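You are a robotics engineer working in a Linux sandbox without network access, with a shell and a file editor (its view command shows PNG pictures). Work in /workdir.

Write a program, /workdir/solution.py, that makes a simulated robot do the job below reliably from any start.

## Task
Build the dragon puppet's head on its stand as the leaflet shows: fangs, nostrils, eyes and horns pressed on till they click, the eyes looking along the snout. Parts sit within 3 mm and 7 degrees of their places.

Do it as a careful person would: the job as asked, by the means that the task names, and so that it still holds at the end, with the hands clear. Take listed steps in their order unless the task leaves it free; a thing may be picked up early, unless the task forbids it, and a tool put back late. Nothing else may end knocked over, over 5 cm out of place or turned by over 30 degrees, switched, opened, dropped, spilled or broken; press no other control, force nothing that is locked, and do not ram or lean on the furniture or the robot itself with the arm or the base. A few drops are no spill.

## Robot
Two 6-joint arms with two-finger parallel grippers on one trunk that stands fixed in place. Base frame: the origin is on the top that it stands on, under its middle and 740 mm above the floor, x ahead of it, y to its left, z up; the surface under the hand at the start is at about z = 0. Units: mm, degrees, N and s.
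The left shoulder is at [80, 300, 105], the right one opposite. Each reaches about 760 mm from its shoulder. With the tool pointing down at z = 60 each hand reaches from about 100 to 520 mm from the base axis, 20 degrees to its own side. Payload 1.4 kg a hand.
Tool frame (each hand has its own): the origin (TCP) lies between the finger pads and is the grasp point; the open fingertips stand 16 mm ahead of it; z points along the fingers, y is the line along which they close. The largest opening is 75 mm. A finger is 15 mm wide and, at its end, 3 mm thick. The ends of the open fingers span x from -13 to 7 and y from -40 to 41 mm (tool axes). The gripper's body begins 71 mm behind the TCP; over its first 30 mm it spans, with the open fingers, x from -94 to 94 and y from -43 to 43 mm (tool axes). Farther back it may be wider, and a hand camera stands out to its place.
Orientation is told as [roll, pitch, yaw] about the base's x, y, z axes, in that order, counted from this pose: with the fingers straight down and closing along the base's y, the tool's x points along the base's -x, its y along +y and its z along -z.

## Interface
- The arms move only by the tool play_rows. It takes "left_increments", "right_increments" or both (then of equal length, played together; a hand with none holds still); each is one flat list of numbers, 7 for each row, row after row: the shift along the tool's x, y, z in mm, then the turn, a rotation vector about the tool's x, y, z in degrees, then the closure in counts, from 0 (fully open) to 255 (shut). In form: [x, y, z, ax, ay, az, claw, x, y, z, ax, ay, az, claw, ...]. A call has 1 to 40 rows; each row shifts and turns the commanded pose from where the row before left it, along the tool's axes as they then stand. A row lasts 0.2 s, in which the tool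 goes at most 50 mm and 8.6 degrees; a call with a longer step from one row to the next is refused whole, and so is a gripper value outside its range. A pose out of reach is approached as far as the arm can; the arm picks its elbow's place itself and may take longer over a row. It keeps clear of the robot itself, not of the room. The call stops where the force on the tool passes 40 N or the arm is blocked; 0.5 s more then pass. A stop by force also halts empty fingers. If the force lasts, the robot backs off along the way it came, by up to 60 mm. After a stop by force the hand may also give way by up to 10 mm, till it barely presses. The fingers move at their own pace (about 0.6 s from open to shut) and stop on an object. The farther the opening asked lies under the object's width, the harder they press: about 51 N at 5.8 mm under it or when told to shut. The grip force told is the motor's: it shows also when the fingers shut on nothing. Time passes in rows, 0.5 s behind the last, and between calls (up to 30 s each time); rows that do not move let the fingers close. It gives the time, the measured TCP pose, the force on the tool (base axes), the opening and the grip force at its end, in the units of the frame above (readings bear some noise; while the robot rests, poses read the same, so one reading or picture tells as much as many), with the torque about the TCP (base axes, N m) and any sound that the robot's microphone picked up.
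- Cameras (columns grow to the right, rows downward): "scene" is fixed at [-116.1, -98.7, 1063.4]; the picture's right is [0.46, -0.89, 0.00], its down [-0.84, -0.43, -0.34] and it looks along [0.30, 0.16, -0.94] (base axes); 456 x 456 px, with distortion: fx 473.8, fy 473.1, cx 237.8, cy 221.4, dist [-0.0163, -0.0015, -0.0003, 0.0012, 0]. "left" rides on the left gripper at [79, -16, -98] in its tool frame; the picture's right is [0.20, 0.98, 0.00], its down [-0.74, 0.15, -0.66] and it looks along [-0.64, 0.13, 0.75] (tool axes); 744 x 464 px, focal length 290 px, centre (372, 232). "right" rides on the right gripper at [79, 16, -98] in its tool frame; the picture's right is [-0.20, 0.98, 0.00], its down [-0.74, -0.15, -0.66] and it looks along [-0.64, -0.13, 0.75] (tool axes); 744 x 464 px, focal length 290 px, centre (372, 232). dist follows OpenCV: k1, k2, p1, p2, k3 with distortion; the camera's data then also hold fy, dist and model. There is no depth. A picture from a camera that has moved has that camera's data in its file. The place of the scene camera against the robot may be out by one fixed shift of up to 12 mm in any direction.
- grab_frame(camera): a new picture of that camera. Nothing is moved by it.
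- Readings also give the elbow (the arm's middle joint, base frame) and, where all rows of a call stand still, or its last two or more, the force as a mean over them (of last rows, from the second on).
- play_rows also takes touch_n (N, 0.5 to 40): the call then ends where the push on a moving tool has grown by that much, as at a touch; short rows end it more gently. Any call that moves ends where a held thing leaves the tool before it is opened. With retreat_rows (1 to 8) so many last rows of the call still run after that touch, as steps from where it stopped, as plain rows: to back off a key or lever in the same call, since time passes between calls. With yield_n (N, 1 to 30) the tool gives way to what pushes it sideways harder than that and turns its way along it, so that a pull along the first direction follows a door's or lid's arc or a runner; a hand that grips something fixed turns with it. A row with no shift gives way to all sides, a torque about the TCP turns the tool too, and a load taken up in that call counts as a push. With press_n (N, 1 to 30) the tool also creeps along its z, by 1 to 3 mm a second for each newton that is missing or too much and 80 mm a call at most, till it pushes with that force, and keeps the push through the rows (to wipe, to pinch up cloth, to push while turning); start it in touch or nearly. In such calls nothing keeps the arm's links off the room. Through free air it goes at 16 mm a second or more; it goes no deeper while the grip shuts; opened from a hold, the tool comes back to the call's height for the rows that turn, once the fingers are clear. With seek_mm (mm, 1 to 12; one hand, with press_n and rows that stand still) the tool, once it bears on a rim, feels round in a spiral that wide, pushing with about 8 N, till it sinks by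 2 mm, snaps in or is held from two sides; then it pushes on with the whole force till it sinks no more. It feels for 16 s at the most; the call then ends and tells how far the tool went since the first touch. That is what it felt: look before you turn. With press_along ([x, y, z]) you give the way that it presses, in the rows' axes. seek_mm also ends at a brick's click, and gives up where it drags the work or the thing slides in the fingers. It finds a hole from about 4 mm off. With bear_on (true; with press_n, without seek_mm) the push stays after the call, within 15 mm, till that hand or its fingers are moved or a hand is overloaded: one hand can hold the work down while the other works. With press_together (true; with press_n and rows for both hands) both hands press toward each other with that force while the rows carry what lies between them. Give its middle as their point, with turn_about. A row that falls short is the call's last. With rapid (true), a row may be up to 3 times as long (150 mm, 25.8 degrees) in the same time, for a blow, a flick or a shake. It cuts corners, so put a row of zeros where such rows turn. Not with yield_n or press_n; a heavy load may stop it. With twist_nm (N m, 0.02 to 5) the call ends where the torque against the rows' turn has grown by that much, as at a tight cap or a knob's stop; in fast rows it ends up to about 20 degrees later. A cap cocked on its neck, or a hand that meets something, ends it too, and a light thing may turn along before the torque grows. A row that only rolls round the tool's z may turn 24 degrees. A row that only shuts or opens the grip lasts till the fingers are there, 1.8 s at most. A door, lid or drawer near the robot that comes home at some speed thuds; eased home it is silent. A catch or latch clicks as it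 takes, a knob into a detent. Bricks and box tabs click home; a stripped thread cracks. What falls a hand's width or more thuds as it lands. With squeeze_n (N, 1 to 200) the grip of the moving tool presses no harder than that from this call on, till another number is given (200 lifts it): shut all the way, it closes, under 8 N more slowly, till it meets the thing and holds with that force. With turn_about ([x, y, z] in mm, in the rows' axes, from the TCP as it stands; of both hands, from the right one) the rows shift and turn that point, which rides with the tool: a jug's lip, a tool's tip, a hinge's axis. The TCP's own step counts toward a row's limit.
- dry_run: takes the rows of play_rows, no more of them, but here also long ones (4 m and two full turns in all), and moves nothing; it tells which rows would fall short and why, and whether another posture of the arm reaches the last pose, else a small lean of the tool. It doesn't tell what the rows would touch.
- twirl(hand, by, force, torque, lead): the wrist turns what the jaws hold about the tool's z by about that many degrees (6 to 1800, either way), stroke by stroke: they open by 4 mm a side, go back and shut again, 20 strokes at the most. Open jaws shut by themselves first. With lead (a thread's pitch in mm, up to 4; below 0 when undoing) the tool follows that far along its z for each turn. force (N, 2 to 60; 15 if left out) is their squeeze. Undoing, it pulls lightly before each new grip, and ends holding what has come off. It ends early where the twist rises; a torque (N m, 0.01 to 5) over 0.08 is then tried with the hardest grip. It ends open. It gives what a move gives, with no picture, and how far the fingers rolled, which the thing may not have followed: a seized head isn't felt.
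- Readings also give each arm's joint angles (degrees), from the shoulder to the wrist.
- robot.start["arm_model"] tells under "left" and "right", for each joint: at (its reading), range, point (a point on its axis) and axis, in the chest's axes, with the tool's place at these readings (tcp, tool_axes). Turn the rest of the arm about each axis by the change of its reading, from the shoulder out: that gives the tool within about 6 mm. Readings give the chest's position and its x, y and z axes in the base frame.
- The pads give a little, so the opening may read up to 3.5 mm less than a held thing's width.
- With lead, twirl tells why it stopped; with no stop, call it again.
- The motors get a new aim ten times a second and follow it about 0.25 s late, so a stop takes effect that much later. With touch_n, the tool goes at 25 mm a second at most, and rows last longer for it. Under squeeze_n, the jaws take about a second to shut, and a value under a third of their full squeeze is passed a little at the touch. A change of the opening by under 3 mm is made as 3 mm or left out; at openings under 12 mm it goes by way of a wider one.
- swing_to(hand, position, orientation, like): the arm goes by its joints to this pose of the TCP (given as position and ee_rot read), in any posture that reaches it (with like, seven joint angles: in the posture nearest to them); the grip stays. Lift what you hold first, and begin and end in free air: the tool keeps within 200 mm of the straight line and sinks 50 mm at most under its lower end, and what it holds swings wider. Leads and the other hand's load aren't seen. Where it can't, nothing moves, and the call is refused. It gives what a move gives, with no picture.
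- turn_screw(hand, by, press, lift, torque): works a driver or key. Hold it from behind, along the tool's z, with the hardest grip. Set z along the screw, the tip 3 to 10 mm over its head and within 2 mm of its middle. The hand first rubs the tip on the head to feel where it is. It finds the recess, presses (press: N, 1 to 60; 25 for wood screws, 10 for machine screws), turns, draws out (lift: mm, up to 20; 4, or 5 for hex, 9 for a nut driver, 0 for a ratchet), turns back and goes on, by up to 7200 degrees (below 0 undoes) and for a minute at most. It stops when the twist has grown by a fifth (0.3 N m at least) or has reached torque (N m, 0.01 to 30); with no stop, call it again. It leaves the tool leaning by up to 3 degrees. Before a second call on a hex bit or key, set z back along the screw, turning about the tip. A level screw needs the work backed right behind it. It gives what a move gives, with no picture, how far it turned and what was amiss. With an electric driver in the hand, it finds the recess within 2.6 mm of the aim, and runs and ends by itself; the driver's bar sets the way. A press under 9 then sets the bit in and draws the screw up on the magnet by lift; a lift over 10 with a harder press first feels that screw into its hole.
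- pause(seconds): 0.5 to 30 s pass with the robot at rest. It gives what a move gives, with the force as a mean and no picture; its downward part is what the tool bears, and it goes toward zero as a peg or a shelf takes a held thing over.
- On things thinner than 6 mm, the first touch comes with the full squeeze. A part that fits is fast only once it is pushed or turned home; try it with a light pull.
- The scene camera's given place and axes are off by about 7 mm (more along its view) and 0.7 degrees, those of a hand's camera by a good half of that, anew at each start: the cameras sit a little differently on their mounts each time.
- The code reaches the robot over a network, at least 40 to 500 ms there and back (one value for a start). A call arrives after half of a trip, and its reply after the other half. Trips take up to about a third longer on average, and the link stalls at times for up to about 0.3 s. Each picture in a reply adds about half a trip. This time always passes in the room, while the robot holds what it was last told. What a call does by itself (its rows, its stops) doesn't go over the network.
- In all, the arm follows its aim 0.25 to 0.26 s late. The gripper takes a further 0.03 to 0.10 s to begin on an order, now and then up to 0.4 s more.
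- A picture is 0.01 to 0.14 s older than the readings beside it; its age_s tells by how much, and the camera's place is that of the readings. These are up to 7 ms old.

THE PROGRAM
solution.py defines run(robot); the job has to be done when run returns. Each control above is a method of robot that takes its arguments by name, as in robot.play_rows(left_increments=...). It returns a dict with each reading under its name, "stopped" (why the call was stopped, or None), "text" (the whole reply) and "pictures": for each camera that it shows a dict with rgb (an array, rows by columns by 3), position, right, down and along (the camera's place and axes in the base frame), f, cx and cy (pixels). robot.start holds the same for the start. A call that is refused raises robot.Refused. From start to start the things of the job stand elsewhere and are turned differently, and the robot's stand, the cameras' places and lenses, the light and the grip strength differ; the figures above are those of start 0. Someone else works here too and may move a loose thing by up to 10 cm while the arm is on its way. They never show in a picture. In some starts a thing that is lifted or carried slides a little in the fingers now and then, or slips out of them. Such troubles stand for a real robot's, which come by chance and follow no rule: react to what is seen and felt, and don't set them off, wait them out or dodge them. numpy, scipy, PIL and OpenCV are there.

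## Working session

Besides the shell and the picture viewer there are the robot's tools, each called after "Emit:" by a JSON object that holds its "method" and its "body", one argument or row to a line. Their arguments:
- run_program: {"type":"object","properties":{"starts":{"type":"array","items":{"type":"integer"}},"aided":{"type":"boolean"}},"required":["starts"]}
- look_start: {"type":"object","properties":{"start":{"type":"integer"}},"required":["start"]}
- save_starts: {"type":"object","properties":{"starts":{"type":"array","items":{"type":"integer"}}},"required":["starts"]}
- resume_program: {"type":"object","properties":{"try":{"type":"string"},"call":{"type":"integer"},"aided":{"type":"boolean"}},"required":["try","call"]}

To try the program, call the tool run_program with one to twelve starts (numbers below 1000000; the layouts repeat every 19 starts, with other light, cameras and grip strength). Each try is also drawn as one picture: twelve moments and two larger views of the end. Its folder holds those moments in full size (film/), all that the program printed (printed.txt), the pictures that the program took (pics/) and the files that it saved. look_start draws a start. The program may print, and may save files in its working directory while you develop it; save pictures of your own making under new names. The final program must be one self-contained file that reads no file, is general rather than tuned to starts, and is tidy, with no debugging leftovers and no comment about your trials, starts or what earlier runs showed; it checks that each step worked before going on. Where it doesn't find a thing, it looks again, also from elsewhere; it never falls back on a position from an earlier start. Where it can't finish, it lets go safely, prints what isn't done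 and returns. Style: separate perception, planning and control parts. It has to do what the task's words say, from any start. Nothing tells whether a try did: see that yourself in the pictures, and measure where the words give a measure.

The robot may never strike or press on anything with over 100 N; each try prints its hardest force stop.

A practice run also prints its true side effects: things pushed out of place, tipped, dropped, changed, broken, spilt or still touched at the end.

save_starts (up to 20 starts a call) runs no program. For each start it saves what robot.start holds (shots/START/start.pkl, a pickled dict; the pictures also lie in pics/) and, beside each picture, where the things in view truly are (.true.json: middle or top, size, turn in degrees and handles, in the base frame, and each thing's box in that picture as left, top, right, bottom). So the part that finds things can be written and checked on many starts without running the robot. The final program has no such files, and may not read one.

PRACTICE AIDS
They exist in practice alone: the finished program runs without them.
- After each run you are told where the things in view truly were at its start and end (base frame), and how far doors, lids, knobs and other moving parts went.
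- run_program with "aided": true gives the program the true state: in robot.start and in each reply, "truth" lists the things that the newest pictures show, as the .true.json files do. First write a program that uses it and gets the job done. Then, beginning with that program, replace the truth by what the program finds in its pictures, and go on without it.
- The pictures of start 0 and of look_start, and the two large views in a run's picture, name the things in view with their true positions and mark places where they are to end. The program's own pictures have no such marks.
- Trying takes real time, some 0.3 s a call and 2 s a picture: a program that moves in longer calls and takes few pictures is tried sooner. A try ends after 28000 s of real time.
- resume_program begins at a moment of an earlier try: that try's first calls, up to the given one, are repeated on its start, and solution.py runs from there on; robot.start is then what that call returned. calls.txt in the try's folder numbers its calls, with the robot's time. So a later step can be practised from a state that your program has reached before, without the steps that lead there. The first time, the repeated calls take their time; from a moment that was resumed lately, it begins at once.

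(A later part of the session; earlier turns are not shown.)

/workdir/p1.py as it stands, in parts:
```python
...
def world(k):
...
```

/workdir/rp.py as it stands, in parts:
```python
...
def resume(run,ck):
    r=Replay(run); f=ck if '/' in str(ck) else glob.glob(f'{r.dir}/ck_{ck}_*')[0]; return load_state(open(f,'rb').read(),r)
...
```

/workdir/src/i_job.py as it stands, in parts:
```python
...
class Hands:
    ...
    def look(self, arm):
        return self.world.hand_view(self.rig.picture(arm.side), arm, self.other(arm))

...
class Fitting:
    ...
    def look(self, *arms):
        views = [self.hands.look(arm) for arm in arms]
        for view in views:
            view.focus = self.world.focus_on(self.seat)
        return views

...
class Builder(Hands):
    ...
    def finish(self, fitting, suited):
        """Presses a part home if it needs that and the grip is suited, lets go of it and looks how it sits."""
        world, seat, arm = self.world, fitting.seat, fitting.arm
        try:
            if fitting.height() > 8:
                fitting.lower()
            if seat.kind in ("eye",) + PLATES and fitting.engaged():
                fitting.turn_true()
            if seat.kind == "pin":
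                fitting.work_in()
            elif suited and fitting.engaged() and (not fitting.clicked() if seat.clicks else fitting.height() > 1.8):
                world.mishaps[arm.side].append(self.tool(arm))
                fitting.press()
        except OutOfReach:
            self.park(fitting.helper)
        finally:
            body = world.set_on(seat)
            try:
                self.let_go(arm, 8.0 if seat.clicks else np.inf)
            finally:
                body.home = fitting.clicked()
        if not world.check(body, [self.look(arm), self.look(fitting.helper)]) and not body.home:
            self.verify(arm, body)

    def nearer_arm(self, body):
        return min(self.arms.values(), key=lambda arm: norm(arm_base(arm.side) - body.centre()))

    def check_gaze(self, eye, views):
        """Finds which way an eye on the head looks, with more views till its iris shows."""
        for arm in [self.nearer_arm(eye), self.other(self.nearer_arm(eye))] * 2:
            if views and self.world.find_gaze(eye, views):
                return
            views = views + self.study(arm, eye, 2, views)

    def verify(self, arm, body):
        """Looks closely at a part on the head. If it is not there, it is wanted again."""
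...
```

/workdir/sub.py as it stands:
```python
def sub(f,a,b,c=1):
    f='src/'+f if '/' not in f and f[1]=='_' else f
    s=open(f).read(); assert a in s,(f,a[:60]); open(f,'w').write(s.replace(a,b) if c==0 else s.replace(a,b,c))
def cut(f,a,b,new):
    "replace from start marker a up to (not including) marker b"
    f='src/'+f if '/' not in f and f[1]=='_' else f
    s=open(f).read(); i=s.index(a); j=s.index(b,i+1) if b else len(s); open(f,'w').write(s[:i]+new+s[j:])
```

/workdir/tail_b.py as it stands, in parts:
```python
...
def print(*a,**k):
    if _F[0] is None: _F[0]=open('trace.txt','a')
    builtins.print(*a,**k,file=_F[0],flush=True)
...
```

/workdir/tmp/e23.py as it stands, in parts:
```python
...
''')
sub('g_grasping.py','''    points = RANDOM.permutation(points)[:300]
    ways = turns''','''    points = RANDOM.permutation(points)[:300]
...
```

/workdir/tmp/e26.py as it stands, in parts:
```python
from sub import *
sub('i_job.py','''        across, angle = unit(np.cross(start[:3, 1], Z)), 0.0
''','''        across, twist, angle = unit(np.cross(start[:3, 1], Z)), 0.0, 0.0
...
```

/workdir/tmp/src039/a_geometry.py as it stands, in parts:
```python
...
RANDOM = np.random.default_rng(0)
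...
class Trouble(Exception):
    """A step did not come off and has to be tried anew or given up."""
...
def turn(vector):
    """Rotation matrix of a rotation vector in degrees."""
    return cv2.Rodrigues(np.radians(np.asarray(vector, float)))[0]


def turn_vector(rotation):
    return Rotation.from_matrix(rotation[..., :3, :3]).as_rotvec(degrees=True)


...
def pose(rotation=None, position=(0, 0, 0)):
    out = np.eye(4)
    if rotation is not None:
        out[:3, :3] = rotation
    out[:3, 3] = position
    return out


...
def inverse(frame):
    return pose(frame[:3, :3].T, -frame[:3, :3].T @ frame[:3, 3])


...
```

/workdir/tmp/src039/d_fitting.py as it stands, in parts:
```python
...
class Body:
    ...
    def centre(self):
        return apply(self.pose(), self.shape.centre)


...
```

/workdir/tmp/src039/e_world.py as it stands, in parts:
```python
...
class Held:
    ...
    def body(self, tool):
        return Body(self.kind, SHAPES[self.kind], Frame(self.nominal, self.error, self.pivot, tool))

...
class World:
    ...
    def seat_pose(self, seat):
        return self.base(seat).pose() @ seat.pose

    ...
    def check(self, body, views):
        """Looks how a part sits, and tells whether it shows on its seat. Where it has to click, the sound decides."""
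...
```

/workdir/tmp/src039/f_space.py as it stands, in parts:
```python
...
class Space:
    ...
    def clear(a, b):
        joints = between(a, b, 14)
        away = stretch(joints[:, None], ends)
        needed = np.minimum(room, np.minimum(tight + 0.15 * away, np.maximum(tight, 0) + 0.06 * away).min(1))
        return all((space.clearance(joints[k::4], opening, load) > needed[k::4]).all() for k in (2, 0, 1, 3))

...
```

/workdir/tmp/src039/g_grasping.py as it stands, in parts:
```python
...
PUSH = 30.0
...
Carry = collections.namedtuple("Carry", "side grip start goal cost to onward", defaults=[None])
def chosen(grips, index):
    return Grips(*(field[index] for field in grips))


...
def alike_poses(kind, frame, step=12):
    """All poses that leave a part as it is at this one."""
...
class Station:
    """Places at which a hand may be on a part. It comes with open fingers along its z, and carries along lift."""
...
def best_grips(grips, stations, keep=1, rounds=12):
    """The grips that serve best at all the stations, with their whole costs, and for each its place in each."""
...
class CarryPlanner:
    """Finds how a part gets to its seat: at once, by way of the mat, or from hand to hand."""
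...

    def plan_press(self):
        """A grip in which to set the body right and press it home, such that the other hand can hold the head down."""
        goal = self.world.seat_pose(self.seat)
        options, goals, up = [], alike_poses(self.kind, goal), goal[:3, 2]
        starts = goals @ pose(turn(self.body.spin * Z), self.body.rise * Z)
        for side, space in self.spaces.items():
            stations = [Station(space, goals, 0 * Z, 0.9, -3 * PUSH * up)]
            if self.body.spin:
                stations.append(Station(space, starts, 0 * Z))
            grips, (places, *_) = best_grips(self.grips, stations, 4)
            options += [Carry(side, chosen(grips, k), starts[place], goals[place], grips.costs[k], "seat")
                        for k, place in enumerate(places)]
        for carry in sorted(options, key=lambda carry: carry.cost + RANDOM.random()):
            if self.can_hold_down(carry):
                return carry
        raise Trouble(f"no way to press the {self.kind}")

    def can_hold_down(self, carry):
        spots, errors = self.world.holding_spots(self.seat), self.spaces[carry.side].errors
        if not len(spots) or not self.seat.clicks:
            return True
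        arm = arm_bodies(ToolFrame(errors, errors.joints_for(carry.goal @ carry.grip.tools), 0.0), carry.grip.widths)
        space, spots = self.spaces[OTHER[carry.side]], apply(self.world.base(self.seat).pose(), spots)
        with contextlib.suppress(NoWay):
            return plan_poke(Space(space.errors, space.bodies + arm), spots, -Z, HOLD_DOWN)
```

View /workdir/tmp/b.png

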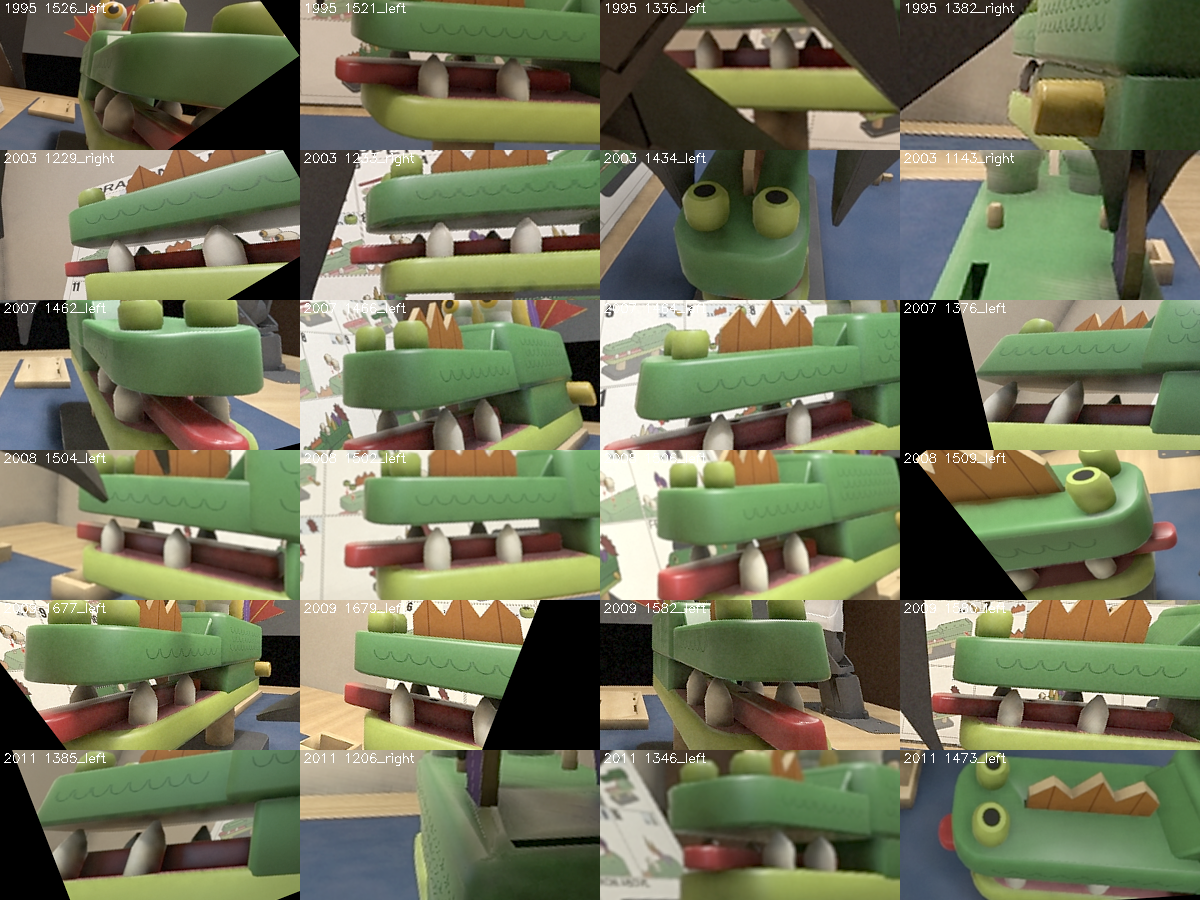

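View /workdir/tmp/a.png

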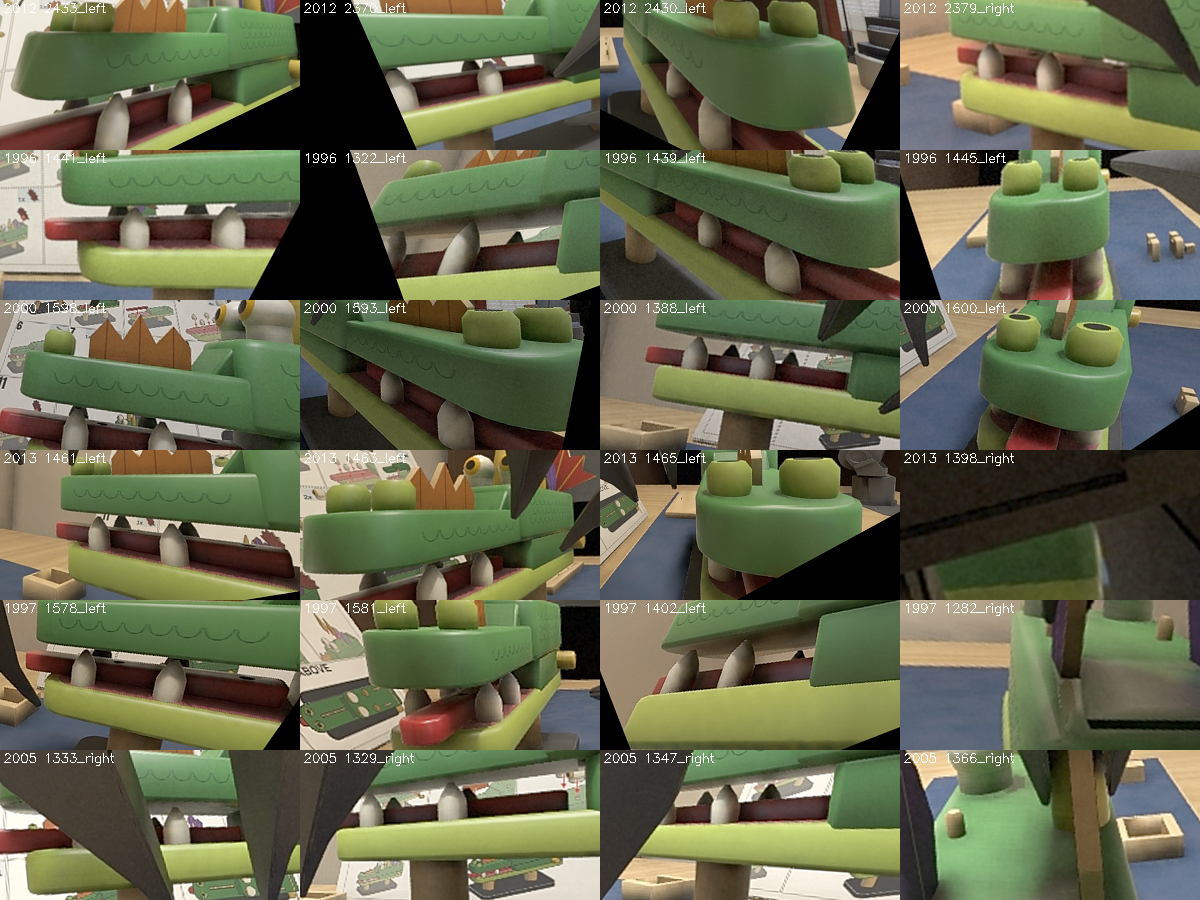

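```bash
cd /workdir; cat devlog.py; cat pc.py; cat rp.py; cat tail_l.py | head -40; ls runs | tail -45 | tr '\n' ' '; ls runs/033_start43 | head -60 | tr '\n' ' '
```

```text
import pickle,io,base64,zlib,os,traceback,time
np.set_printoptions(suppress=True,linewidth=190,precision=2)
class Recorder:
    def __init__(s,robot,n=0): s._r=robot; s.start=robot.start; s.Refused=robot.Refused; s.log=[]; s.n=n
    def __getattr__(s,name):
        f=getattr(s._r,name)
        def g(**k):
            d=f(**k); s.n+=1; s.log.append((name,k,{a:(b if a!='pictures' else {c:{x:y for x,y in p.items() if x!='rgb'} for c,p in b.items()}) for a,b in d.items()})); return d
        return g
def _named():
    d={k:v for k,v in globals().items() if isinstance(v,(type,Shape))}
    d.update({'S'+k:v for k,v in SHAPES.items()}); d.update({f'T{k}':v for k,v in enumerate(SEATS)}); return d
def dump_state(b,extra=None):
    ids={id(v):k for k,v in _named().items()}; ids[id(b.rig.robot)]='robot'
    class P(pickle.Pickler):
        def persistent_id(s,o): return ids.get(id(o))
    f=io.BytesIO(); P(f).dump((b,extra,b.rig.robot.n,RANDOM.bit_generator.state)); return zlib.compress(f.getvalue())
def load_state(data,robot):
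    d=_named(); d['robot']=robot
    class U(pickle.Unpickler):
        def persistent_load(s,k): return d[k]
    b,extra,n,rs=U(io.BytesIO(zlib.decompress(data))).load(); robot.n=n; RANDOM.bit_generator.state=rs; return b,extra
def checkpoint(b,name,extra=None): open(f'ck_{b.rig.robot.n}_{name}.bin','wb').write(dump_state(b,extra))
def overlay(view,found,centre,r,s,text=''):
    im=(255*(np.clip(view.image,0,255)/255.)**.7).astype(np.uint8)[:,:,::-1]
    c=np.clip(np.round(centre),r,view.size-r).astype(int); im=cv2.resize(im[c[1]-r:c[1]+r,c[0]-r:c[0]+r],(s,s),interpolation=cv2.INTER_CUBIC); k=s/(2*r)
    for o in found:
        if o.view is not view: continue
        px=view.project(apply(o.body.pose(),o.local))[0]
        for u,t,a in zip(px,o.trust,o.agreeing()):
            cv2.circle(im,tuple(np.round(((u-c+r+.5)*k-.5)*4).astype(int)),3,(0,255,0) if a else (0,255,255) if t>0 else (0,0,255),-1,cv2.LINE_AA,2)
    im=np.ascontiguousarray(im[::-1,::-1]); cv2.putText(im,text,(3,12),0,.42,(255,255,255),1,cv2.LINE_AA); return im
def say(b,*a): print(f'[{b.rig.robot.n}]',*a)
def instrument(b):
    fit=World.fit
    def f(w,views,bodies,*a,**k):
        found=fit(w,views,bodies,*a,**k); n=b.rig.robot.n
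        for i,v in enumerate(views):
            if not hasattr(v,'shown'): v.shown=n,i
            if v.shown[0]!=n or not v.loads+bodies: continue
            t=(v.loads+bodies)[0]; px,d=v.project(t.centre()); r=int(np.clip(v.focal/max(d,30)*(t.shape.radius*1.1+14),40,230))
            ag=' '.join(f'{o.body.kind[:3]}{agreement([o])*100:.0f}' for o in found if o.view is v and o.body.kind!='finger')
            cv2.imwrite(f'ov_{n:04d}_{v.shown[1]}.jpg',overlay(v,found,px,r,330,f'{n} {v.tool.errors.side[0]} {ag}'))
        return found
    World.fit=f
def begin(robot):
    r=Recorder(robot)
    if 'STATE' in globals(): b,extra=load_state(base64.b64decode(STATE),r)
    else: b,extra=Builder(r),None
    instrument(b); return b,extra
def guarded(f):
    def run(robot):
        b,extra=begin(robot); t=time.process_time()
        try: f(b,extra)
        except Exception: print(traceback.format_exc()[-900:]); print(b.rig.robot.log[-1][2]['text'][:600] if b.rig.robot.log else '')
        finally:
            checkpoint(b,'end'); pickle.dump(b.rig.robot.log,open('log.pkl','wb')); print('cpu',round(time.process_time()-t),'calls',b.rig.robot.n)
    return run
"pc.py RUN call.. : the pictures taken at these calls, side by side -> tmp/a.png"
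import sys; from rp import *
r=Replay(sys.argv[1]); out=[]
for c in sys.argv[2:]:
    i=min(r.pic,key=lambda i:abs(i+r.first+1-int(c))); im=cv2.imread(r.pic[i])[::-1,::-1].copy()
    cv2.putText(im,f"{i+r.first+1} {r.log[i][1]['camera']}",(5,18),0,0.6,(255,255,255),2); out.append(cv2.resize(im,(744,464)))
out+=[0*out[0]]*(len(out)%2)
cv2.imwrite('tmp/a.png',np.vstack([np.hstack(out[i:i+2]) for i in range(0,len(out),2)]))
"offline replay of a logged try"
from dv import *
exec(compile(open('devlog.py').read(),'devlog.py','exec'))
class Replay:
    class Refused(Exception): pass
    def __init__(s,run):
        s.dir=sorted(glob.glob(f'runs/{run}'))[-1]; s.log=pickle.load(open(s.dir+'/log.pkl','rb')); s.n=0
        s.end=max(int(f.split('ck_')[1].split('_')[0]) for f in glob.glob(s.dir+'/ck_*')); s.first=s.end-len(s.log)
        s.pics=sorted(glob.glob(s.dir+'/pics/*.png'),key=lambda f:int(f.split('/')[-1].split('_')[0])); grabs=[i for i,l in enumerate(s.log) if l[0]=='grab_frame']
        s.pic=dict(zip(grabs,s.pics[len(s.pics)-len(grabs):]))
    def reply(s,i):
        d=dict(s.log[i][2])
        if i in s.pic: d['pictures']={c:dict(p,rgb=cv2.imread(s.pic[i])[:,:,::-1]) for c,p in d['pictures'].items()}
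        return d
    def __getattr__(s,name):
        def g(**k):
            i=s.n-s.first
            if i>=len(s.log) or s.log[i][0]!=name: raise EOFError(f'replay diverged at {s.n}')
            s.n+=1; return s.reply(i)
        return g
def resume(run,ck):
    r=Replay(run); f=ck if '/' in str(ck) else glob.glob(f'{r.dir}/ck_{ck}_*')[0]; return load_state(open(f,'rb').read(),r)
def before(run,call):
    "the builder at the last checkpoint up to this call"
    f=max((f for f in glob.glob(f'runs/{run}/ck_*') if int(f.split('ck_')[1].split('_')[0])<=call),key=lambda f:int(f.split('ck_')[1].split('_')[0])); return resume(run,f)[0]
def views_in(b,lo,hi):
    "the views of calls lo..hi, from the builder's checkpoint on"
    r=b.rig.robot; out=[]
    for i in range(r.n-r.first,hi-r.first):
        if r.log[i][0]=='play_rows':
            for a in b.arms.values(): a.read(r.log[i][2])
        elif i+r.first+1>=lo and r.log[i][0]=='grab_frame':
            s=r.log[i][1]['camera']; out.append(b.world.hand_view(r.reply(i)['pictures'][s],b.arms[s],b.arms[OTHER[s]]))
    r.n=hi; return out
def _t(b,extra):
    b.survey(); w=b.world; arm=b.arms['right']
    g0=Hands.glide
    for kind,tilt,full in (('frill',6,0),('frill',-9,0),('frill',7,1),('ear',10,1),('ear',-12,1),('crest',9,1)):
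      try:
        b.seek(kind)
        body=[x for x in w.lying(kind) if x.pose()[2,2]>0.9]
        if not body: continue
        body,views=b.inspect(arm,body[0])
        if body.pose()[2,2]<0.95: say(b,kind,'down'); continue
        grips=grips_on(kind); starts=alike_poses(kind,body.pose())
        T=starts[:,None]@grips.tools[None]
        ok=((T[...,:3,2]@unit(np.array([-0.02,0.6,-0.8]))>0.97)&(T[...,0,1]<0))
        k=int(ok.sum(1).argmax()); grips=chosen(grips,ok[k]&(grips.openings>15))
        best,_=best_grips(grips,[Station(w.space('right',without=[body]),starts[k][None],20*Z)])
        if not len(best.costs): say(b,kind,'no grip'); continue
        grip=chosen(best,0); start=starts[k]
        start=turned_about(start,turn((tilt-np.degrees(body.pose()[0,2]))*Y),(start@grip.tools)[:3,3])
        body.frame=loose_body(body.kind,body.pose(),5.0,3.0).frame
        b.park(b.other(arm)); b.take_hold(arm,body,start,grip,views)
        p0=b.tool(arm); out=[]
        def note(tag):
            t=b.tool(arm)
            out.append(f'| {(t-p0)[2,3]:.1f} t{turn_vector(t[:3,:3]@p0[:3,:3].T)[1]:.1f} F{arm.force[0]:.0f} M{arm.moment[1]}')
        note('grip'); SHOULDERS[kind]=9.6 if full else 2.5
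        Hands.glide=lambda s,*x,**k:(g0(s,*x,**k),note('g'))
        try: b.draw_out(arm)
        except Trouble as t: out.append(str(t))
        finally: Hands.glide=g0; SHOULDERS[kind]=9.6
        say(b,kind,'tilt',tilt,'lean',np.degrees(body.pose()[0,2]).round(1),*out)
        if w.held['right']:
            if full:
                up=b.tool(arm)@w.held['right'].in_hand(); true=pose(turn_onto(up[:3,2],Z)@up[:3,:3],body.pose()[:3,3])
                back=true@inverse(w.held['right'].in_hand())
                b.glide(arm,[shifted(back,13*Z)],0.4); b.glide(arm,[shifted(back,3*Z)],step=2)
            else:
                b.glide(arm,[shifted(b.tool(arm),(p0-b.tool(arm))[2,3]*Z)],step=2); true=b.tool(arm)@w.held['right'].in_hand()
            w.loose.append(loose_body(kind,true)); b.let_go(arm)
      except Trouble as t: say(b,'trouble',t)
run=guarded(_t)
032_start7 032_start9 033_start14 033_start18 033_start31 033_start38 033_start4 033_start43 033_start46 033_start48 033_start50 033_start51 033_start54 033_start55 034_start4 035_start1008 035_start1009 035_start1010 035_start1011 035_start1012 035_start1013 035_start1014 035_start1016 035_start1017 035_start1018 035_start1022 035_start1025 036_start1008 036_start1012 037_start1008 037_start1012 038_start1008 038_start1012 039_start1995 039_start1996 039_start1997 039_start2000 039_start2003 039_start2005 039_start2007 039_start2008 039_start2009 039_start2011 039_start2012 039_start2013 calls.txt ck_1026_s11.bin ck_1052_s12.bin ck_1079_s12.bin ck_1121_s12.bin ck_1153_s13.bin ck_117_s1.bin ck_1180_s13.bin ck_1201_s14.bin ck_1224_s14.bin ck_1263_s15.bin ck_1287_s15.bin ck_1296_s15.bin ck_1321_s15.bin ck_1333_s15.bin ck_1358_s15.bin ck_1389_s16.bin ck_138_s1.bin ck_1410_s16.bin ck_1431_s16.bin ck_1456_s17.bin ck_1474_s17.bin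 ck_1612_end.bin ck_163_s2.bin ck_182_s2.bin ck_192_s2.bin ck_218_s2.bin ck_226_s2.bin ck_244_s2.bin ck_269_s3.bin ck_293_s3.bin ck_302_s3.bin ck_311_s3.bin ck_329_s3.bin ck_337_s3.bin ck_361_s3.bin ck_369_s3.bin ck_391_s3.bin ck_445_s4.bin ck_469_s4.bin ck_497_s4.bin ck_49_s0.bin ck_521_s5.bin ck_539_s5.bin ck_557_s5.bin ck_593_s6.bin ck_612_s6.bin ck_635_s6.bin ck_662_s7.bin ck_681_s7.bin ck_690_s7.bin ck_713_s7.bin ck_72_s0.bin ck_742_s8.bin ck_764_s8.bin ck_775_s8.bin ck_802_s8.bin ck_832_s9.bin ck_858_s9.bin ck_891_s10.bin 
```

```bash
cd /workdir && cat src/h_control.py; sed -n 186,258p src/c_kit.py
```

```text
# ======================================================================
# Control
# ======================================================================

STICTION = np.array([0.07, 0.13, 0.13, 0.1, 0.1, 0.1])


class Rig:
    """The robot, with the newest readings of both arms. clicked tells whether the part in work has clicked on."""

    def __init__(self, robot):
        self.robot, self.clicked, self.time = robot, False, robot.start["t"]
        self.arms = {side: Arm(self, side, robot.start) for side in SIDES}

    def ask(self, control, **arguments):
        try:
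            return getattr(self.robot, control)(**arguments)
        except self.robot.Refused as refusal:
            raise Trouble(f"{control} was refused: {refusal}") from refusal

    def call(self, control, **arguments):
        reply = self.ask(control, **arguments)
        for arm in self.arms.values():
            arm.read(reply)
        self.time, heard = reply["t"], str(reply.get("heard"))
        self.clicked = (self.clicked or "snap" in heard) and "pop" not in heard
        return reply

    def picture(self, camera):
        return self.ask("grab_frame", camera=camera)["pictures"][camera]


class Friction:
    """How far each joint stays behind its aim: by a droop and, against the way that it moves, by stiction."""

    def __init__(self):
        self.state = np.c_[np.zeros(6), STICTION]
        self.covariance = np.tile(np.diag([0.6, 0.04]) ** 2, (6, 1, 1))

    def lag(self, ways):
        return self.state[:, 0] + ways * self.state[:, 1]

    def doubt(self, spread):
        self.covariance += np.diag([spread, 0.01]) ** 2

    def learn(self, ways, lags):
        rows = np.c_[np.abs(ways), ways]
        spread = (self.covariance * rows[:, None]).sum(-1)
        gain = spread / ((rows * spread).sum(1) + (STICTION * 0.8) ** 2)[:, None]
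        self.state += gain * (lags - self.lag(ways))[:, None]
        self.state = np.clip(self.state, [-2.5, 0.02], [2.5, 0.8])
        self.covariance -= gain[:, :, None] * spread[:, None]


def ways_of(steps, least):
    return np.sign(steps) * (np.abs(steps) > least)


class Arm:
    """One arm, driven by its joint angles. aim is where the motors were last told to go."""

    def __init__(self, rig, side, start):
        self.rig, self.side = rig, side
        self.turned_at, self.headings, self.claw = read_joints(start, side), np.zeros(6), 0.0
        self.idle_forces = collections.deque([5.0] * 3, 41)
        self.read(start)
        self.start_afresh()

    def start_afresh(self):
        self.aim, self.friction = self.joints.copy(), Friction()

    def read(self, reply):
        self.force, self.moment = (np.array(reply[f"{self.side}_{name}"]) for name in ("contact_force", "moment"))
        self.opening, self.joints = reply[self.side + "_opening"], read_joints(reply, self.side)
        step = self.joints - self.turned_at
        moved = np.abs(step) > 0.07
        self.headings = np.where(moved, np.clip(self.headings + step / 0.12, -1, 1), self.headings)
        self.turned_at = np.where(moved, self.joints, self.turned_at)

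    def strain(self):
        """By how much (N) the force on the tool passes what the joints' friction explains."""
        return norm(self.force) - 2.8 - 1.5 * np.median(self.idle_forces)

    def short_of(self, joints):
        """How far (mm, degrees) the tool is from where other joint angles would put it."""
        return np.array(gap(*forward(self.side, np.array([self.joints, joints]))[0]))

    def increments(self, aims):
        """The argument with the rows that take the arm's aim through some more."""
        tools = forward(self.side, np.vstack([self.aim, aims]))[0]
        steps = np.linalg.inv(tools[:-1]) @ tools[1:]
        rows = np.c_[steps[:, :3, 3], turn_vector(steps), np.full(len(steps), self.claw)]
        return {self.side + "_increments": rows.ravel().tolist()}

    def may_go(self, joints):
        """Whether the robot would let the arm go straight to a posture."""
        return "fall short" not in self.rig.ask("dry_run", **self.increments(joints + self.friction.lag(0.0)))["text"]

    def play(self, aims, rest=0, **options):
        """Sends one row for each aim, then rows at rest. A stop leaves the aim about where the arm is."""
        aims = np.vstack([aims] + [aims[-1]] * rest)
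        aims = np.clip(aims, JOINT_LOW - [0, 0, 12, 0, 6, 0], JOINT_HIGH + [0, 0, 0, 0, 6, 0])
        for first in range(0, len(aims), 40):
            sent = np.vstack([self.aim, aims[first:first + 40]])
            reply = self.rig.call("play_rows", **self.increments(sent[1:]), **options)
            self.aim = sent[-1]
            if reply["stopped"]:
                for arm in self.rig.arms.values():
                    if arm is self or arm.side in reply["stopped"]:
                        arm.start_afresh()
                raise Blocked(f"the {self.side} arm was stopped: {reply['stopped']}")
            if "out of reach" in reply["text"]:
                self.cut_short(sent, reply["text"])
                raise OutOfReach(f"a pose is out of the {self.side} arm's reach")

    def cut_short(self, sent, text):
        """Finds the aim anew after a row has fallen short. If the arm pushes, the aim still lies beyond it."""
        told = re.search(r"out of reach.*?row (\d+).*?short by ([\d.]+) mm", text)
        if not told or self.strain() < 0:
            return self.start_afresh()
        before, meant = row = sent[int(told[1]) - 1:][:2]
        self.aim = meant + (before - meant) * min(float(told[2]) / (gap(*forward(self.side, row)[0])[0] + 1e-6), 1)

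    def paced(self, start, end, step, easing=0.0):
        """Aims from start to end, at most step (mm) apart and closer near the ends."""
        fine = between(start, end, 2.0)
        tools = forward(self.side, fine)[0]
        relative = np.linalg.inv(tools[:-1]) @ tools[1:]
        length = np.max([norm(relative[:, :3, 3]), norm(turn_vector(relative)) * 5.5,
                         stretch(fine[:-1], fine[1:]) * 0.6], 0) + 1e-9
        along = np.cumsum(length) - length / 2
        pace = np.minimum(step, 4 + easing * np.minimum(along, along[-1] - along)) if easing else step
        clock = np.r_[0, np.cumsum(length / pace)]
        shares = np.interp(np.linspace(0, clock[-1], math.ceil(clock[-1]) + 1)[1:], clock, np.linspace(0, 1, len(fine)))
        return start + (end - start) * shares[:, None]

    def arrive(self, path, ways, doubt):
        """Ends a move through free air: learns how the joints lag, or backs off if the arm has met something."""
        self.idle_forces.append(norm(self.force))
        if self.strain() > (1.5 if self.short_of(path[-1])[0] > 3.5 else 5.0):
            trail = np.vstack([between(a, b, 6.0) for a, b in zip(path, path[1:])])
            back = trail[max(np.argmin(stretch(trail, self.joints)) - 4, 0)]
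            self.play(self.paced(self.aim, back + self.friction.lag(0.0), 10.0), rest=2)
            raise Blocked(f"the {self.side} arm has met something")
        self.friction.doubt(doubt)
        if self.strain() < 0:
            self.friction.learn(ways, self.aim - self.joints)
            # Short rows that the robot cuts to keep clear of itself go untold, and leave the true aim behind.
            if (self.short_of(self.aim) > [10.5, 1.6]).any():
                self.start_afresh()

    def follow(self, path, step=42.0):
        """Goes along the corners of a path of the joints and comes to rest."""
        ways = ways_of(np.diff(path, axis=0), 0.4)
        corners = [self.aim] + [joints + self.friction.lag(way) for joints, way in zip(path[1:], ways)]
        self.play(np.vstack([self.paced(a, b, step, 0.7) for a, b in zip(corners, corners[1:])]), rest=2)
        self.headings = np.where(ways[-1] != 0, ways[-1], self.headings)
        self.arrive(path, ways[-1], 0.3)

    def glide(self, path, free=True):
        """Goes through closely spaced postures, making up for friction. Unless it is free, it may touch things."""
        start = anchor = self.joints
        ways, aims = np.zeros(6), []
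        for joints in path:
            moving = np.abs(joints - anchor) > 0.03
            ways, anchor = np.where(moving, np.sign(joints - anchor), ways), np.where(moving, joints, anchor)
            aims.append(joints + self.friction.lag(ways))
        self.play(np.vstack([self.paced(self.aim, aims[0], 10.0), *aims[1:]]), rest=3)
        if free:
            self.arrive([start, *path], ways, 0.04 + 0.002 * stretch(start, path[-1]))

    def settle(self, joints, within):
        """Corrects till the tool is within so many mm of where these joints put it."""
        for _ in range(3):
            now, goal = forward(self.side, np.array([self.joints, joints]))[0]
            there = norm((goal - now)[:3, 3] * [1, 1, 0.5]) < within and gap(now, goal)[1] < 0.3 + within
            if there or self.strain() > 0:
                return
            self.glide(between(self.joints, joints, 3.0)[1:])
        if self.strain() < 0 and (self.short_of(joints) > [4.5, 2.0]).any():
            self.start_afresh()
            raise OutOfReach(f"the {self.side} arm is held back")

    def push(self, joints, beyond):
        """Aims beyond a posture, so that the soft joints push. The rows are long enough for a cut to be told."""
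        self.play(self.paced(self.aim, joints + beyond + self.friction.lag(np.tanh(beyond / 0.3)), 11.0), rest=2)

    def relax(self, joints):
        self.push(joints, np.zeros(6))

    def holds(self, width):
        return max(width - 4.5, 1.0) < self.opening < width + 2.0

    def grip(self, opening, squeeze=200):
        self.claw = float(np.clip(255 * (1 - opening / FULL_OPENING), 0, 255))
        self.play(self.aim[None], rest=2, squeeze_n=squeeze)
SEATS = [
    Seat("jaw", "stand", pose(None, [-7.6, 0, POST_TOP]), 9.7, False),
    Seat("tongue", "jaw", pose(None, [76.0, 0, JAW_FLOOR]), 7.6, False),
    *(Seat("fang", "jaw", pose(None, [x, y, JAW_FLOOR]), 5.6, True) for x, y in FANG_PEGS),
    Seat("skull", "jaw", pose(None, [5.0, 0, 21.0]), 17.2, False),
    Seat("pin", "jaw", pose(turn(-90 * X), [-95.2, -20.9, 28.2]), 46.8, False),
    Seat("crest", "skull", pose(None, [61.0, 0, SNOUT_TOP - 9.6]), 9.6, False),
    *(Seat("nostril", "skull", pose(None, [x, y, SNOUT_TOP]), 7.0, True) for x, y in NOSTRIL_PEGS),
    *(Seat("eye", "skull", pose(None, [x, y, SKULL_TOP]), 6.8, True) for x, y in EYE_PEGS),
    *(Seat("ear", "skull", pose(None, [-74.3, y, SKULL_TOP - 9.6]), 9.6, False) for y in (-18, 18)),
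    *(Seat("horn", "skull", pose(None, [x, y, SKULL_TOP]), 6.8, True) for x, y in HORN_PEGS),
    Seat("frill", "skull", pose(turn(90 * Z), [-110.7, 0, SKULL_TOP - 9.6]), 9.6, False),
]
COUNTS = collections.Counter(seat.kind for seat in SEATS)


def patch(x, y, z):
    """Points 2 mm apart or less over the given spans (or single values)."""
    spans = [np.linspace(*span, int(abs(span[1] - span[0]) / 2) + 2) if np.ndim(span) else [span] for span in (x, y, z)]
    return np.array(list(itertools.product(*spans)))


# Where a part may be gripped: along which of its axes the fingers close, its width
# there, the points midway between the pads, how many of them make a firm grip, and what speaks against the place.
Zone = collections.namedtuple("Zone", "across width points enough drawback")
ZONES = {
    "jaw": [Zone(Y, 52.0, patch((-45, 5), 0, (4, 36)), 110, 0), Zone(Y, 52.0, patch((-110, 0), 0, (4, 36)), 110, 1),
            Zone(Z, 38.2, patch((-70, 3), (-21, 21), 19.1), 90, 0.5)],
    "skull": [Zone(Y, 56.0, patch((-75, -15), 0, (22, 52)), 110, 0),
              Zone(Y, 56.0, patch((-115, 10), 0, (22, 52)), 110, 1),
              Zone(Z, 39.7, patch((-80, -5), (-23, 23), 37.2), 90, 0.5),
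              Zone(Z, 21.8, patch((35, 95), (-22, 22), 28.1), 90, 1)],
    "tongue": [Zone(Y, 15.8, patch((-14, 14), 0, (1, 8)), 26, 0), Zone(Y, 15.8, patch((-58, 50), 0, (1, 8)), 22, 1.5),
               Zone(Z, 9.1, patch((-55, 50), (-7, 7), 4.55), 30, 1)],
    "fang": [Zone(Y, 12.0, patch(0, 0, (0.5, 9)), 4, 0), Zone(Z, 17.9, patch((-0.5, 0.5), (-0.5, 0.5), 9), 4, 3)],
    "pin": [Zone(Y, 15.8, patch(0, 0, (47.5, 61.5)), 5, 0), Zone(Y, 5.0, patch(0, 0, (8, 44)), 6, 1),
            Zone(Z, 62.5, patch((-0.5, 0.5), (-0.5, 0.5), 31.2), 4, 4)],
    "nostril": [Zone(Y, 15.8, patch(0, 0, (2.5, 8.8)), 4, 0), Zone(Z, 12.0, patch((-3, 3), (-3, 3), 6), 18, 1.5)],
    "eye": [Zone(Y, 23.8, patch(0, 0, (10.6, 18.6)), 6, 0)],
    "horn": [Zone(Y, 16.0, patch(0, 0, (1, 15.6)), 5.5, 0)],
    "crest": [Zone(Y, 4.0, np.vstack([patch((-14, 14), 0, (11, 21)), patch((-3, 3), 0, (23, 31))]), 45, 0),
              Zone(Y, 4.0, np.vstack([patch((-27, 27), 0, (1, 21)), patch((16, 22), 0, (23, 27)),
                                      patch((-22, -16), 0, (23, 27))]), 45, 0.7),
              Zone(X, 56.0, patch(0, (-1, 1), (1, 21)), 9, 1)],
    "ear": [Zone(Y, 4.0, patch((-8, 8), 0, (16, 38)), 50, 0), Zone(X, 27.8, patch(0, (-1, 1), (21, 27)), 8, 1)],
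    "frill": [Zone(Y, 4.0, patch((-14, 14), 0, (25, 57)), 70, 0), Zone(Y, 4.0, patch((-42, 42), 0, (15, 39)), 70, 1),
              Zone(X, 35.8, patch(0, (-1, 1), (1, 9)), 10, 1)],
}

# Where the skull's snout is pinched to swing it into line.
SNOUT = Zone(Y, 50.4, patch((45, 100), 0, (22, 36)), 60, 0)

# The height in a part that comes level with the face of its seat.
SHOULDERS = {"tongue": 0, "fang": 0, "pin": 46.8, "nostril": 0, "eye": 0, "horn": 0,
             "crest": 9.6, "ear": 9.6, "frill": 9.6}

# Where a hand may hold a base down while a part is pressed on beyond the stand's front post, or its rear one.
HOLDS = {("jaw", 1): patch((-68, -35), (-3, 3), JAW_TOP), ("jaw", -1): patch((-20, 0), (-3, 3), JAW_TOP),
         ("skull", 1): patch((-95, -50), (-2, 2), SKULL_TOP),
         ("skull", -1): np.vstack([patch((40, 70), y, SNOUT_TOP) for y in (-13, 13)])}

# The directions that point up when a kind is put down, each with how far askew (degrees) it still falls into place.
RESTS = {"jaw": [(Z, 0)], "skull": [(*leaning(-4.6), 0)], "tongue": [(Z, 0)], "pin": [(*leaning(84), 20)],
         "fang": [(Z, 26), (Z, 26), (X, 14)], "nostril": [(Z, 30), (Z, 30), (X, 16)],
         "eye": [(Z, 20), (Z, 20), (*leaning(80), 20)], "horn": [(Z, 16), (Z, 16), (*leaning(98), 20)],
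         "crest": [(Z, 0), (Y, 0)], "ear": [(Y, 0)], "frill": [(Y, 0)]}


def sameness(kind):
    """The half turns that leave a kind as it was."""
    if kind == "tongue":
        return [np.eye(4), turned_about(np.eye(4), turn(180 * X), SHAPES[kind].centre)]
    return [np.eye(4), pose(turn(180 * Z))] if kind in PLATES + ("stand", "rack") else [np.eye(4)]
```

```bash
cd /workdir && cp -r src tmp/src039b && python3 - <<'EOF'
from sub import *
cut('g_grasping.py','    def plan_press(self):','    def can_hold_down','''    def presses(self, spin):
        """Carries that take the body from how it sits down onto its seat, where it is then still spun by so much."""
        seat = self.world.seat_pose(self.seat)
        options, places = [], alike_poses(self.kind, seat)
        starts, goals = places @ pose(turn(self.body.spin * Z), self.body.rise * Z), places @ pose(turn(spin * Z))
        for side, space in self.spaces.items():
            stations = [Station(space, goals, 0 * Z, 0.9, -3 * PUSH * seat[:3, 2])]
            if self.body.spin:
                stations.append(Station(space, starts, 0 * Z))
            grips, (best, *_) = best_grips(self.grips, stations, 4)
            options += [Carry(side, chosen(grips, k), starts[place], goals[place], grips.costs[k], "seat")
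                        for k, place in enumerate(best)]
        return options

    def plan_press(self):
        """A grip in which to set the body right and press it home, such that the other hand can hold the head down.

        An eye that looks far aside is turned only part of the way, as far as there is room for the hand.
        """
        spin = self.body.spin
        for left in dict.fromkeys(spin - np.clip(spin, -most, most) for most in (45, 25, 12)):
            for carry in sorted(self.presses(left), key=lambda carry: carry.cost + RANDOM.random()):
                if self.can_hold_down(carry):
                    return carry
        raise Trouble(f"no way to press the {self.kind}")

''')
sub('i_job.py','''        if not world.check(body, [self.look(arm), self.look(fitting.helper)]) and not body.home:
            self.verify(arm, body)
''','''        if not world.check(body, [self.look(arm), self.look(fitting.helper)]) and not body.home:
            self.verify(arm, body)
        if seat.kind == "eye" and body.home:
            self.check_gaze(body, [])
''')
EOF
cat sub.py; diff -r src tmp/src039b; ./build.sh; python3 lint.py; cat dv.py | head -20; for r in 032_start2 033_start4 033_start54 033_start43 032_start15 033_start46; do echo $r $(ls runs/$r | grep -E "ck_.*(s1[0-4]|end)"); done
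```

```text
def sub(f,a,b,c=1):
    f='src/'+f if '/' not in f and f[1]=='_' else f
    s=open(f).read(); assert a in s,(f,a[:60]); open(f,'w').write(s.replace(a,b) if c==0 else s.replace(a,b,c))
def cut(f,a,b,new):
    "replace from start marker a up to (not including) marker b"
    f='src/'+f if '/' not in f and f[1]=='_' else f
    s=open(f).read(); i=s.index(a); j=s.index(b,i+1) if b else len(s); open(f,'w').write(s[:i]+new+s[j:])
diff -r src/g_grasping.py tmp/src039b/g_grasping.py
450,454c450,454
<     def presses(self, spin):
<         """Carries that take the body from how it sits down onto its seat, where it is then still spun by so much."""
<         seat = self.world.seat_pose(self.seat)
<         options, places = [], alike_poses(self.kind, seat)
<         starts, goals = places @ pose(turn(self.body.spin * Z), self.body.rise * Z), places @ pose(turn(spin * Z))
---
>     def plan_press(self):
>         """A grip in which to set the body right and press it home, such that the other hand can hold the head down."""
>         goal = self.world.seat_pose(self.seat)
>         options, goals, up = [], alike_poses(self.kind, goal), goal[:3, 2]
>         starts = goals @ pose(turn(self.body.spin * Z), self.body.rise * Z)
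456c456
<             stations = [Station(space, goals, 0 * Z, 0.9, -3 * PUSH * seat[:3, 2])]
---
>             stations = [Station(space, goals, 0 * Z, 0.9, -3 * PUSH * up)]
459c459
<             grips, (best, *_) = best_grips(self.grips, stations, 4)
---
>             grips, (places, *_) = best_grips(self.grips, stations, 4)
461,473c461,464
<                         for k, place in enumerate(best)]
<         return options
< 
<     def plan_press(self):
<         """A grip in which to set the body right and press it home, such that the other hand can hold the head down.
< 
<         An eye that looks far aside is turned only part of the way, as far as there is room for the hand.
<         """
<         spin = self.body.spin
<         for left in dict.fromkeys(spin - np.clip(spin, -most, most) for most in (45, 25, 12)):
<             for carry in sorted(self.presses(left), key=lambda carry: carry.cost + RANDOM.random()):
<                 if self.can_hold_down(carry):
<                     return carry
---
>                         for k, place in enumerate(places)]
>         for carry in sorted(options, key=lambda carry: carry.cost + RANDOM.random()):
>             if self.can_hold_down(carry):
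>                 return carry
diff -r src/i_job.py tmp/src039b/i_job.py
574,575d573
<         if seat.kind == "eye" and body.home:
<             self.check_gaze(body, [])
undefined set()
unused {'run', 'finger_shape'}
unused methods []
unused attrs set()
long lines 0
import glob,pickle,sys,types
for f in sorted(glob.glob(__import__('os').environ.get('SRC','src')+'/*.py')): exec(compile(open(f).read(),f,'exec'))
from mont import *
np.set_printoptions(suppress=True,linewidth=190,precision=2)
NS=types.SimpleNamespace
def draw(view,found,s=2,crop=None):
    im=(255*(np.clip(view.image,0,255)/255.)**.7).astype(np.uint8)[:,:,::-1]; im=cv2.resize(im,None,fx=s,fy=s,interpolation=cv2.INTER_CUBIC)
    for o in found:
        if o.view is not view: continue
        px=view.project(apply(o.body.pose(),o.local))[0]
        for u,t,a in zip(px,o.trust,o.agreeing()):
            cv2.circle(im,tuple(np.round((u+.5)*s*4-2).astype(int)),4 if s<3 else 5,(0,255,0) if a else (0,255,255) if t>0 else (0,0,255),-1,cv2.LINE_AA,2)
    if crop is not None:
        c,r=crop; im=cv2.getRectSubPix(im,(2*r*s,2*r*s),tuple(float(x) for x in (np.array(c)+.5)*s))
    return np.ascontiguousarray(im[::-1,::-1])
import time
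032_start2 ck_1003_s11.bin ck_1026_s11.bin ck_1055_s12.bin ck_1079_s12.bin ck_1090_s12.bin ck_1111_s12.bin ck_1121_s12.bin ck_1142_s12.bin ck_1169_s13.bin ck_1187_s13.bin ck_1207_s14.bin ck_1227_s14.bin ck_1585_end.bin ck_904_s10.bin ck_929_s10.bin ck_949_s10.bin ck_982_s11.bin
033_start4 ck_1010_s12.bin ck_1037_s12.bin ck_1071_s13.bin ck_1094_s13.bin ck_1116_s14.bin ck_1136_s14.bin ck_1533_s14.bin ck_1663_end.bin ck_897_s10.bin ck_923_s10.bin ck_959_s11.bin ck_982_s11.bin
033_start54 ck_1008_s12.bin ck_1017_s12.bin ck_1042_s12.bin ck_1073_s13.bin ck_1093_s13.bin ck_1126_s14.bin ck_1144_s14.bin ck_1463_end.bin ck_875_s10.bin ck_895_s10.bin ck_934_s11.bin ck_952_s11.bin ck_989_s12.bin
033_start43 ck_1026_s11.bin ck_1052_s12.bin ck_1079_s12.bin ck_1121_s12.bin ck_1153_s13.bin ck_1180_s13.bin ck_1201_s14.bin ck_1224_s14.bin ck_1612_end.bin ck_891_s10.bin ck_917_s10.bin ck_934_s10.bin ck_963_s11.bin ck_987_s11.bin
032_start15 ck_1013_s10.bin ck_1032_s10.bin ck_1053_s10.bin ck_1082_s11.bin ck_1100_s11.bin ck_1131_s12.bin ck_1155_s12.bin ck_1187_s13.bin ck_1206_s13.bin ck_1233_s14.bin ck_1258_s14.bin ck_1596_s11.bin ck_1644_end.bin
033_start46 ck_1010_s14.bin ck_1291_end.bin ck_745_s10.bin ck_763_s10.bin ck_782_s10.bin ck_817_s11.bin ck_835_s11.bin ck_861_s12.bin ck_884_s12.bin ck_895_s12.bin ck_910_s12.bin ck_943_s13.bin ck_963_s13.bin ck_992_s14.bin
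```

```bash
cd /workdir && export OMP_NUM_THREADS=1 OPENBLAS_NUM_THREADS=1 && cat > tmp/g1.py <<'EOF'
from rp import *
for run,cks in (('032_start2',(1169,1585)),('032_start15',(1187,1644)),('033_start43',(1153,1612)),('033_start46',(943,1291)))[int(sys.argv[1])::2]:
  for ck in cks:
    b,_=resume(run,ck); w=b.world
    for eye in [x for x in w.built if x.kind=='eye']:
        out=[]
        for spin in (-57,130,-175):
            eye.spin=spin; eye.rise=0; seq=[]; w.mishaps.clear()
            while abs(eye.spin)>1:
                try: c=CarryPlanner(w,eye.seat,eye).plan_press()
                except Trouble: seq.append('X'); break
                eye.spin=turn_vector(inverse(w.seat_pose(eye.seat))@c.goal)[2]; seq.append(f'{c.side[0]}{eye.spin:.0f}')
            out.append(f'{spin}:'+','.join(seq))
        eye.spin=0
        print(run,ck,len(w.built),eye.centre().round(),*out,flush=True)
EOF
(PYTHONPATH=.:$PYTHONPATH timeout 550 python3 tmp/g1.py 0 > tmp/o0 2>&1 & PYTHONPATH=.:$PYTHONPATH timeout 550 python3 tmp/g1.py 1 > tmp/o1 2>&1; wait); cat tmp/o0 tmp/o1
```

```text
032_start2 1169 13 [381. 193. 156.] -57:l-12,l0 130:l85,l40,l0 -175:l-130,l-85,l-40,l0
032_start2 1169 13 [351. 192. 156.] -57:l-12,l0 130:l85,l40,l0 -175:l-130,l-85,l-40,l0
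032_start2 1585 18 [380. 193. 156.] -57:l-45,l-20,l0 130:l118,l106,X -175:X
032_start2 1585 18 [351. 192. 156.] -57:l-12,l0 130:l85,l40,l0 -175:l-130,l-85,l-40,l0
033_start43 1153 13 [378.  79. 155.] -57:l-12,l0 130:l85,l60,l15,l0 -175:l-130,l-85,l-40,l0
033_start43 1153 13 [348.  80. 156.] -57:l-12,l0 130:r85,l40,r0 -175:l-130,l-85,l-40,l0
033_start43 1612 18 [377.  80. 156.] -57:l-32,l-20,l0 130:l118,l106,X -175:X
033_start43 1612 18 [347.  79. 155.] -57:l-12,l0 130:l85,l40,l0 -175:l-130,l-85,l-40,l0
032_start15 1187 13 [ 395. -107.  156.] -57:r-12,r0 130:r85,r40,r0 -175:r-130,r-85,r-40,r0
032_start15 1187 13 [ 365. -107.  156.] -57:r-12,r0 130:r85,r40,r0 -175:r-130,r-85,r-40,r0
032_start15 1644 18 [ 366. -108.  157.] -57:l-12,r0 130:r85,r40,r0 -175:l-130,l-85,l-40,l0
032_start15 1644 18 [ 396. -108.  156.] -57:X 130:r118,X -175:r-130,X
033_start46 943 13 [394. -56. 156.] -57:r-12,r0 130:r85,r40,r0 -175:r-130,r-85,r-40,r0
033_start46 943 13 [364. -56. 156.] -57:l-12,r0 130:r85,r40,r0 -175:l-130,l-85,l-40,r0
033_start46 1291 18 [395. -56. 156.] -57:X 130:X -175:X
033_start46 1291 18 [365. -56. 155.] -57:l-12,l0 130:r85,l40,r0 -175:l-130,l-85,l-40,l0
```

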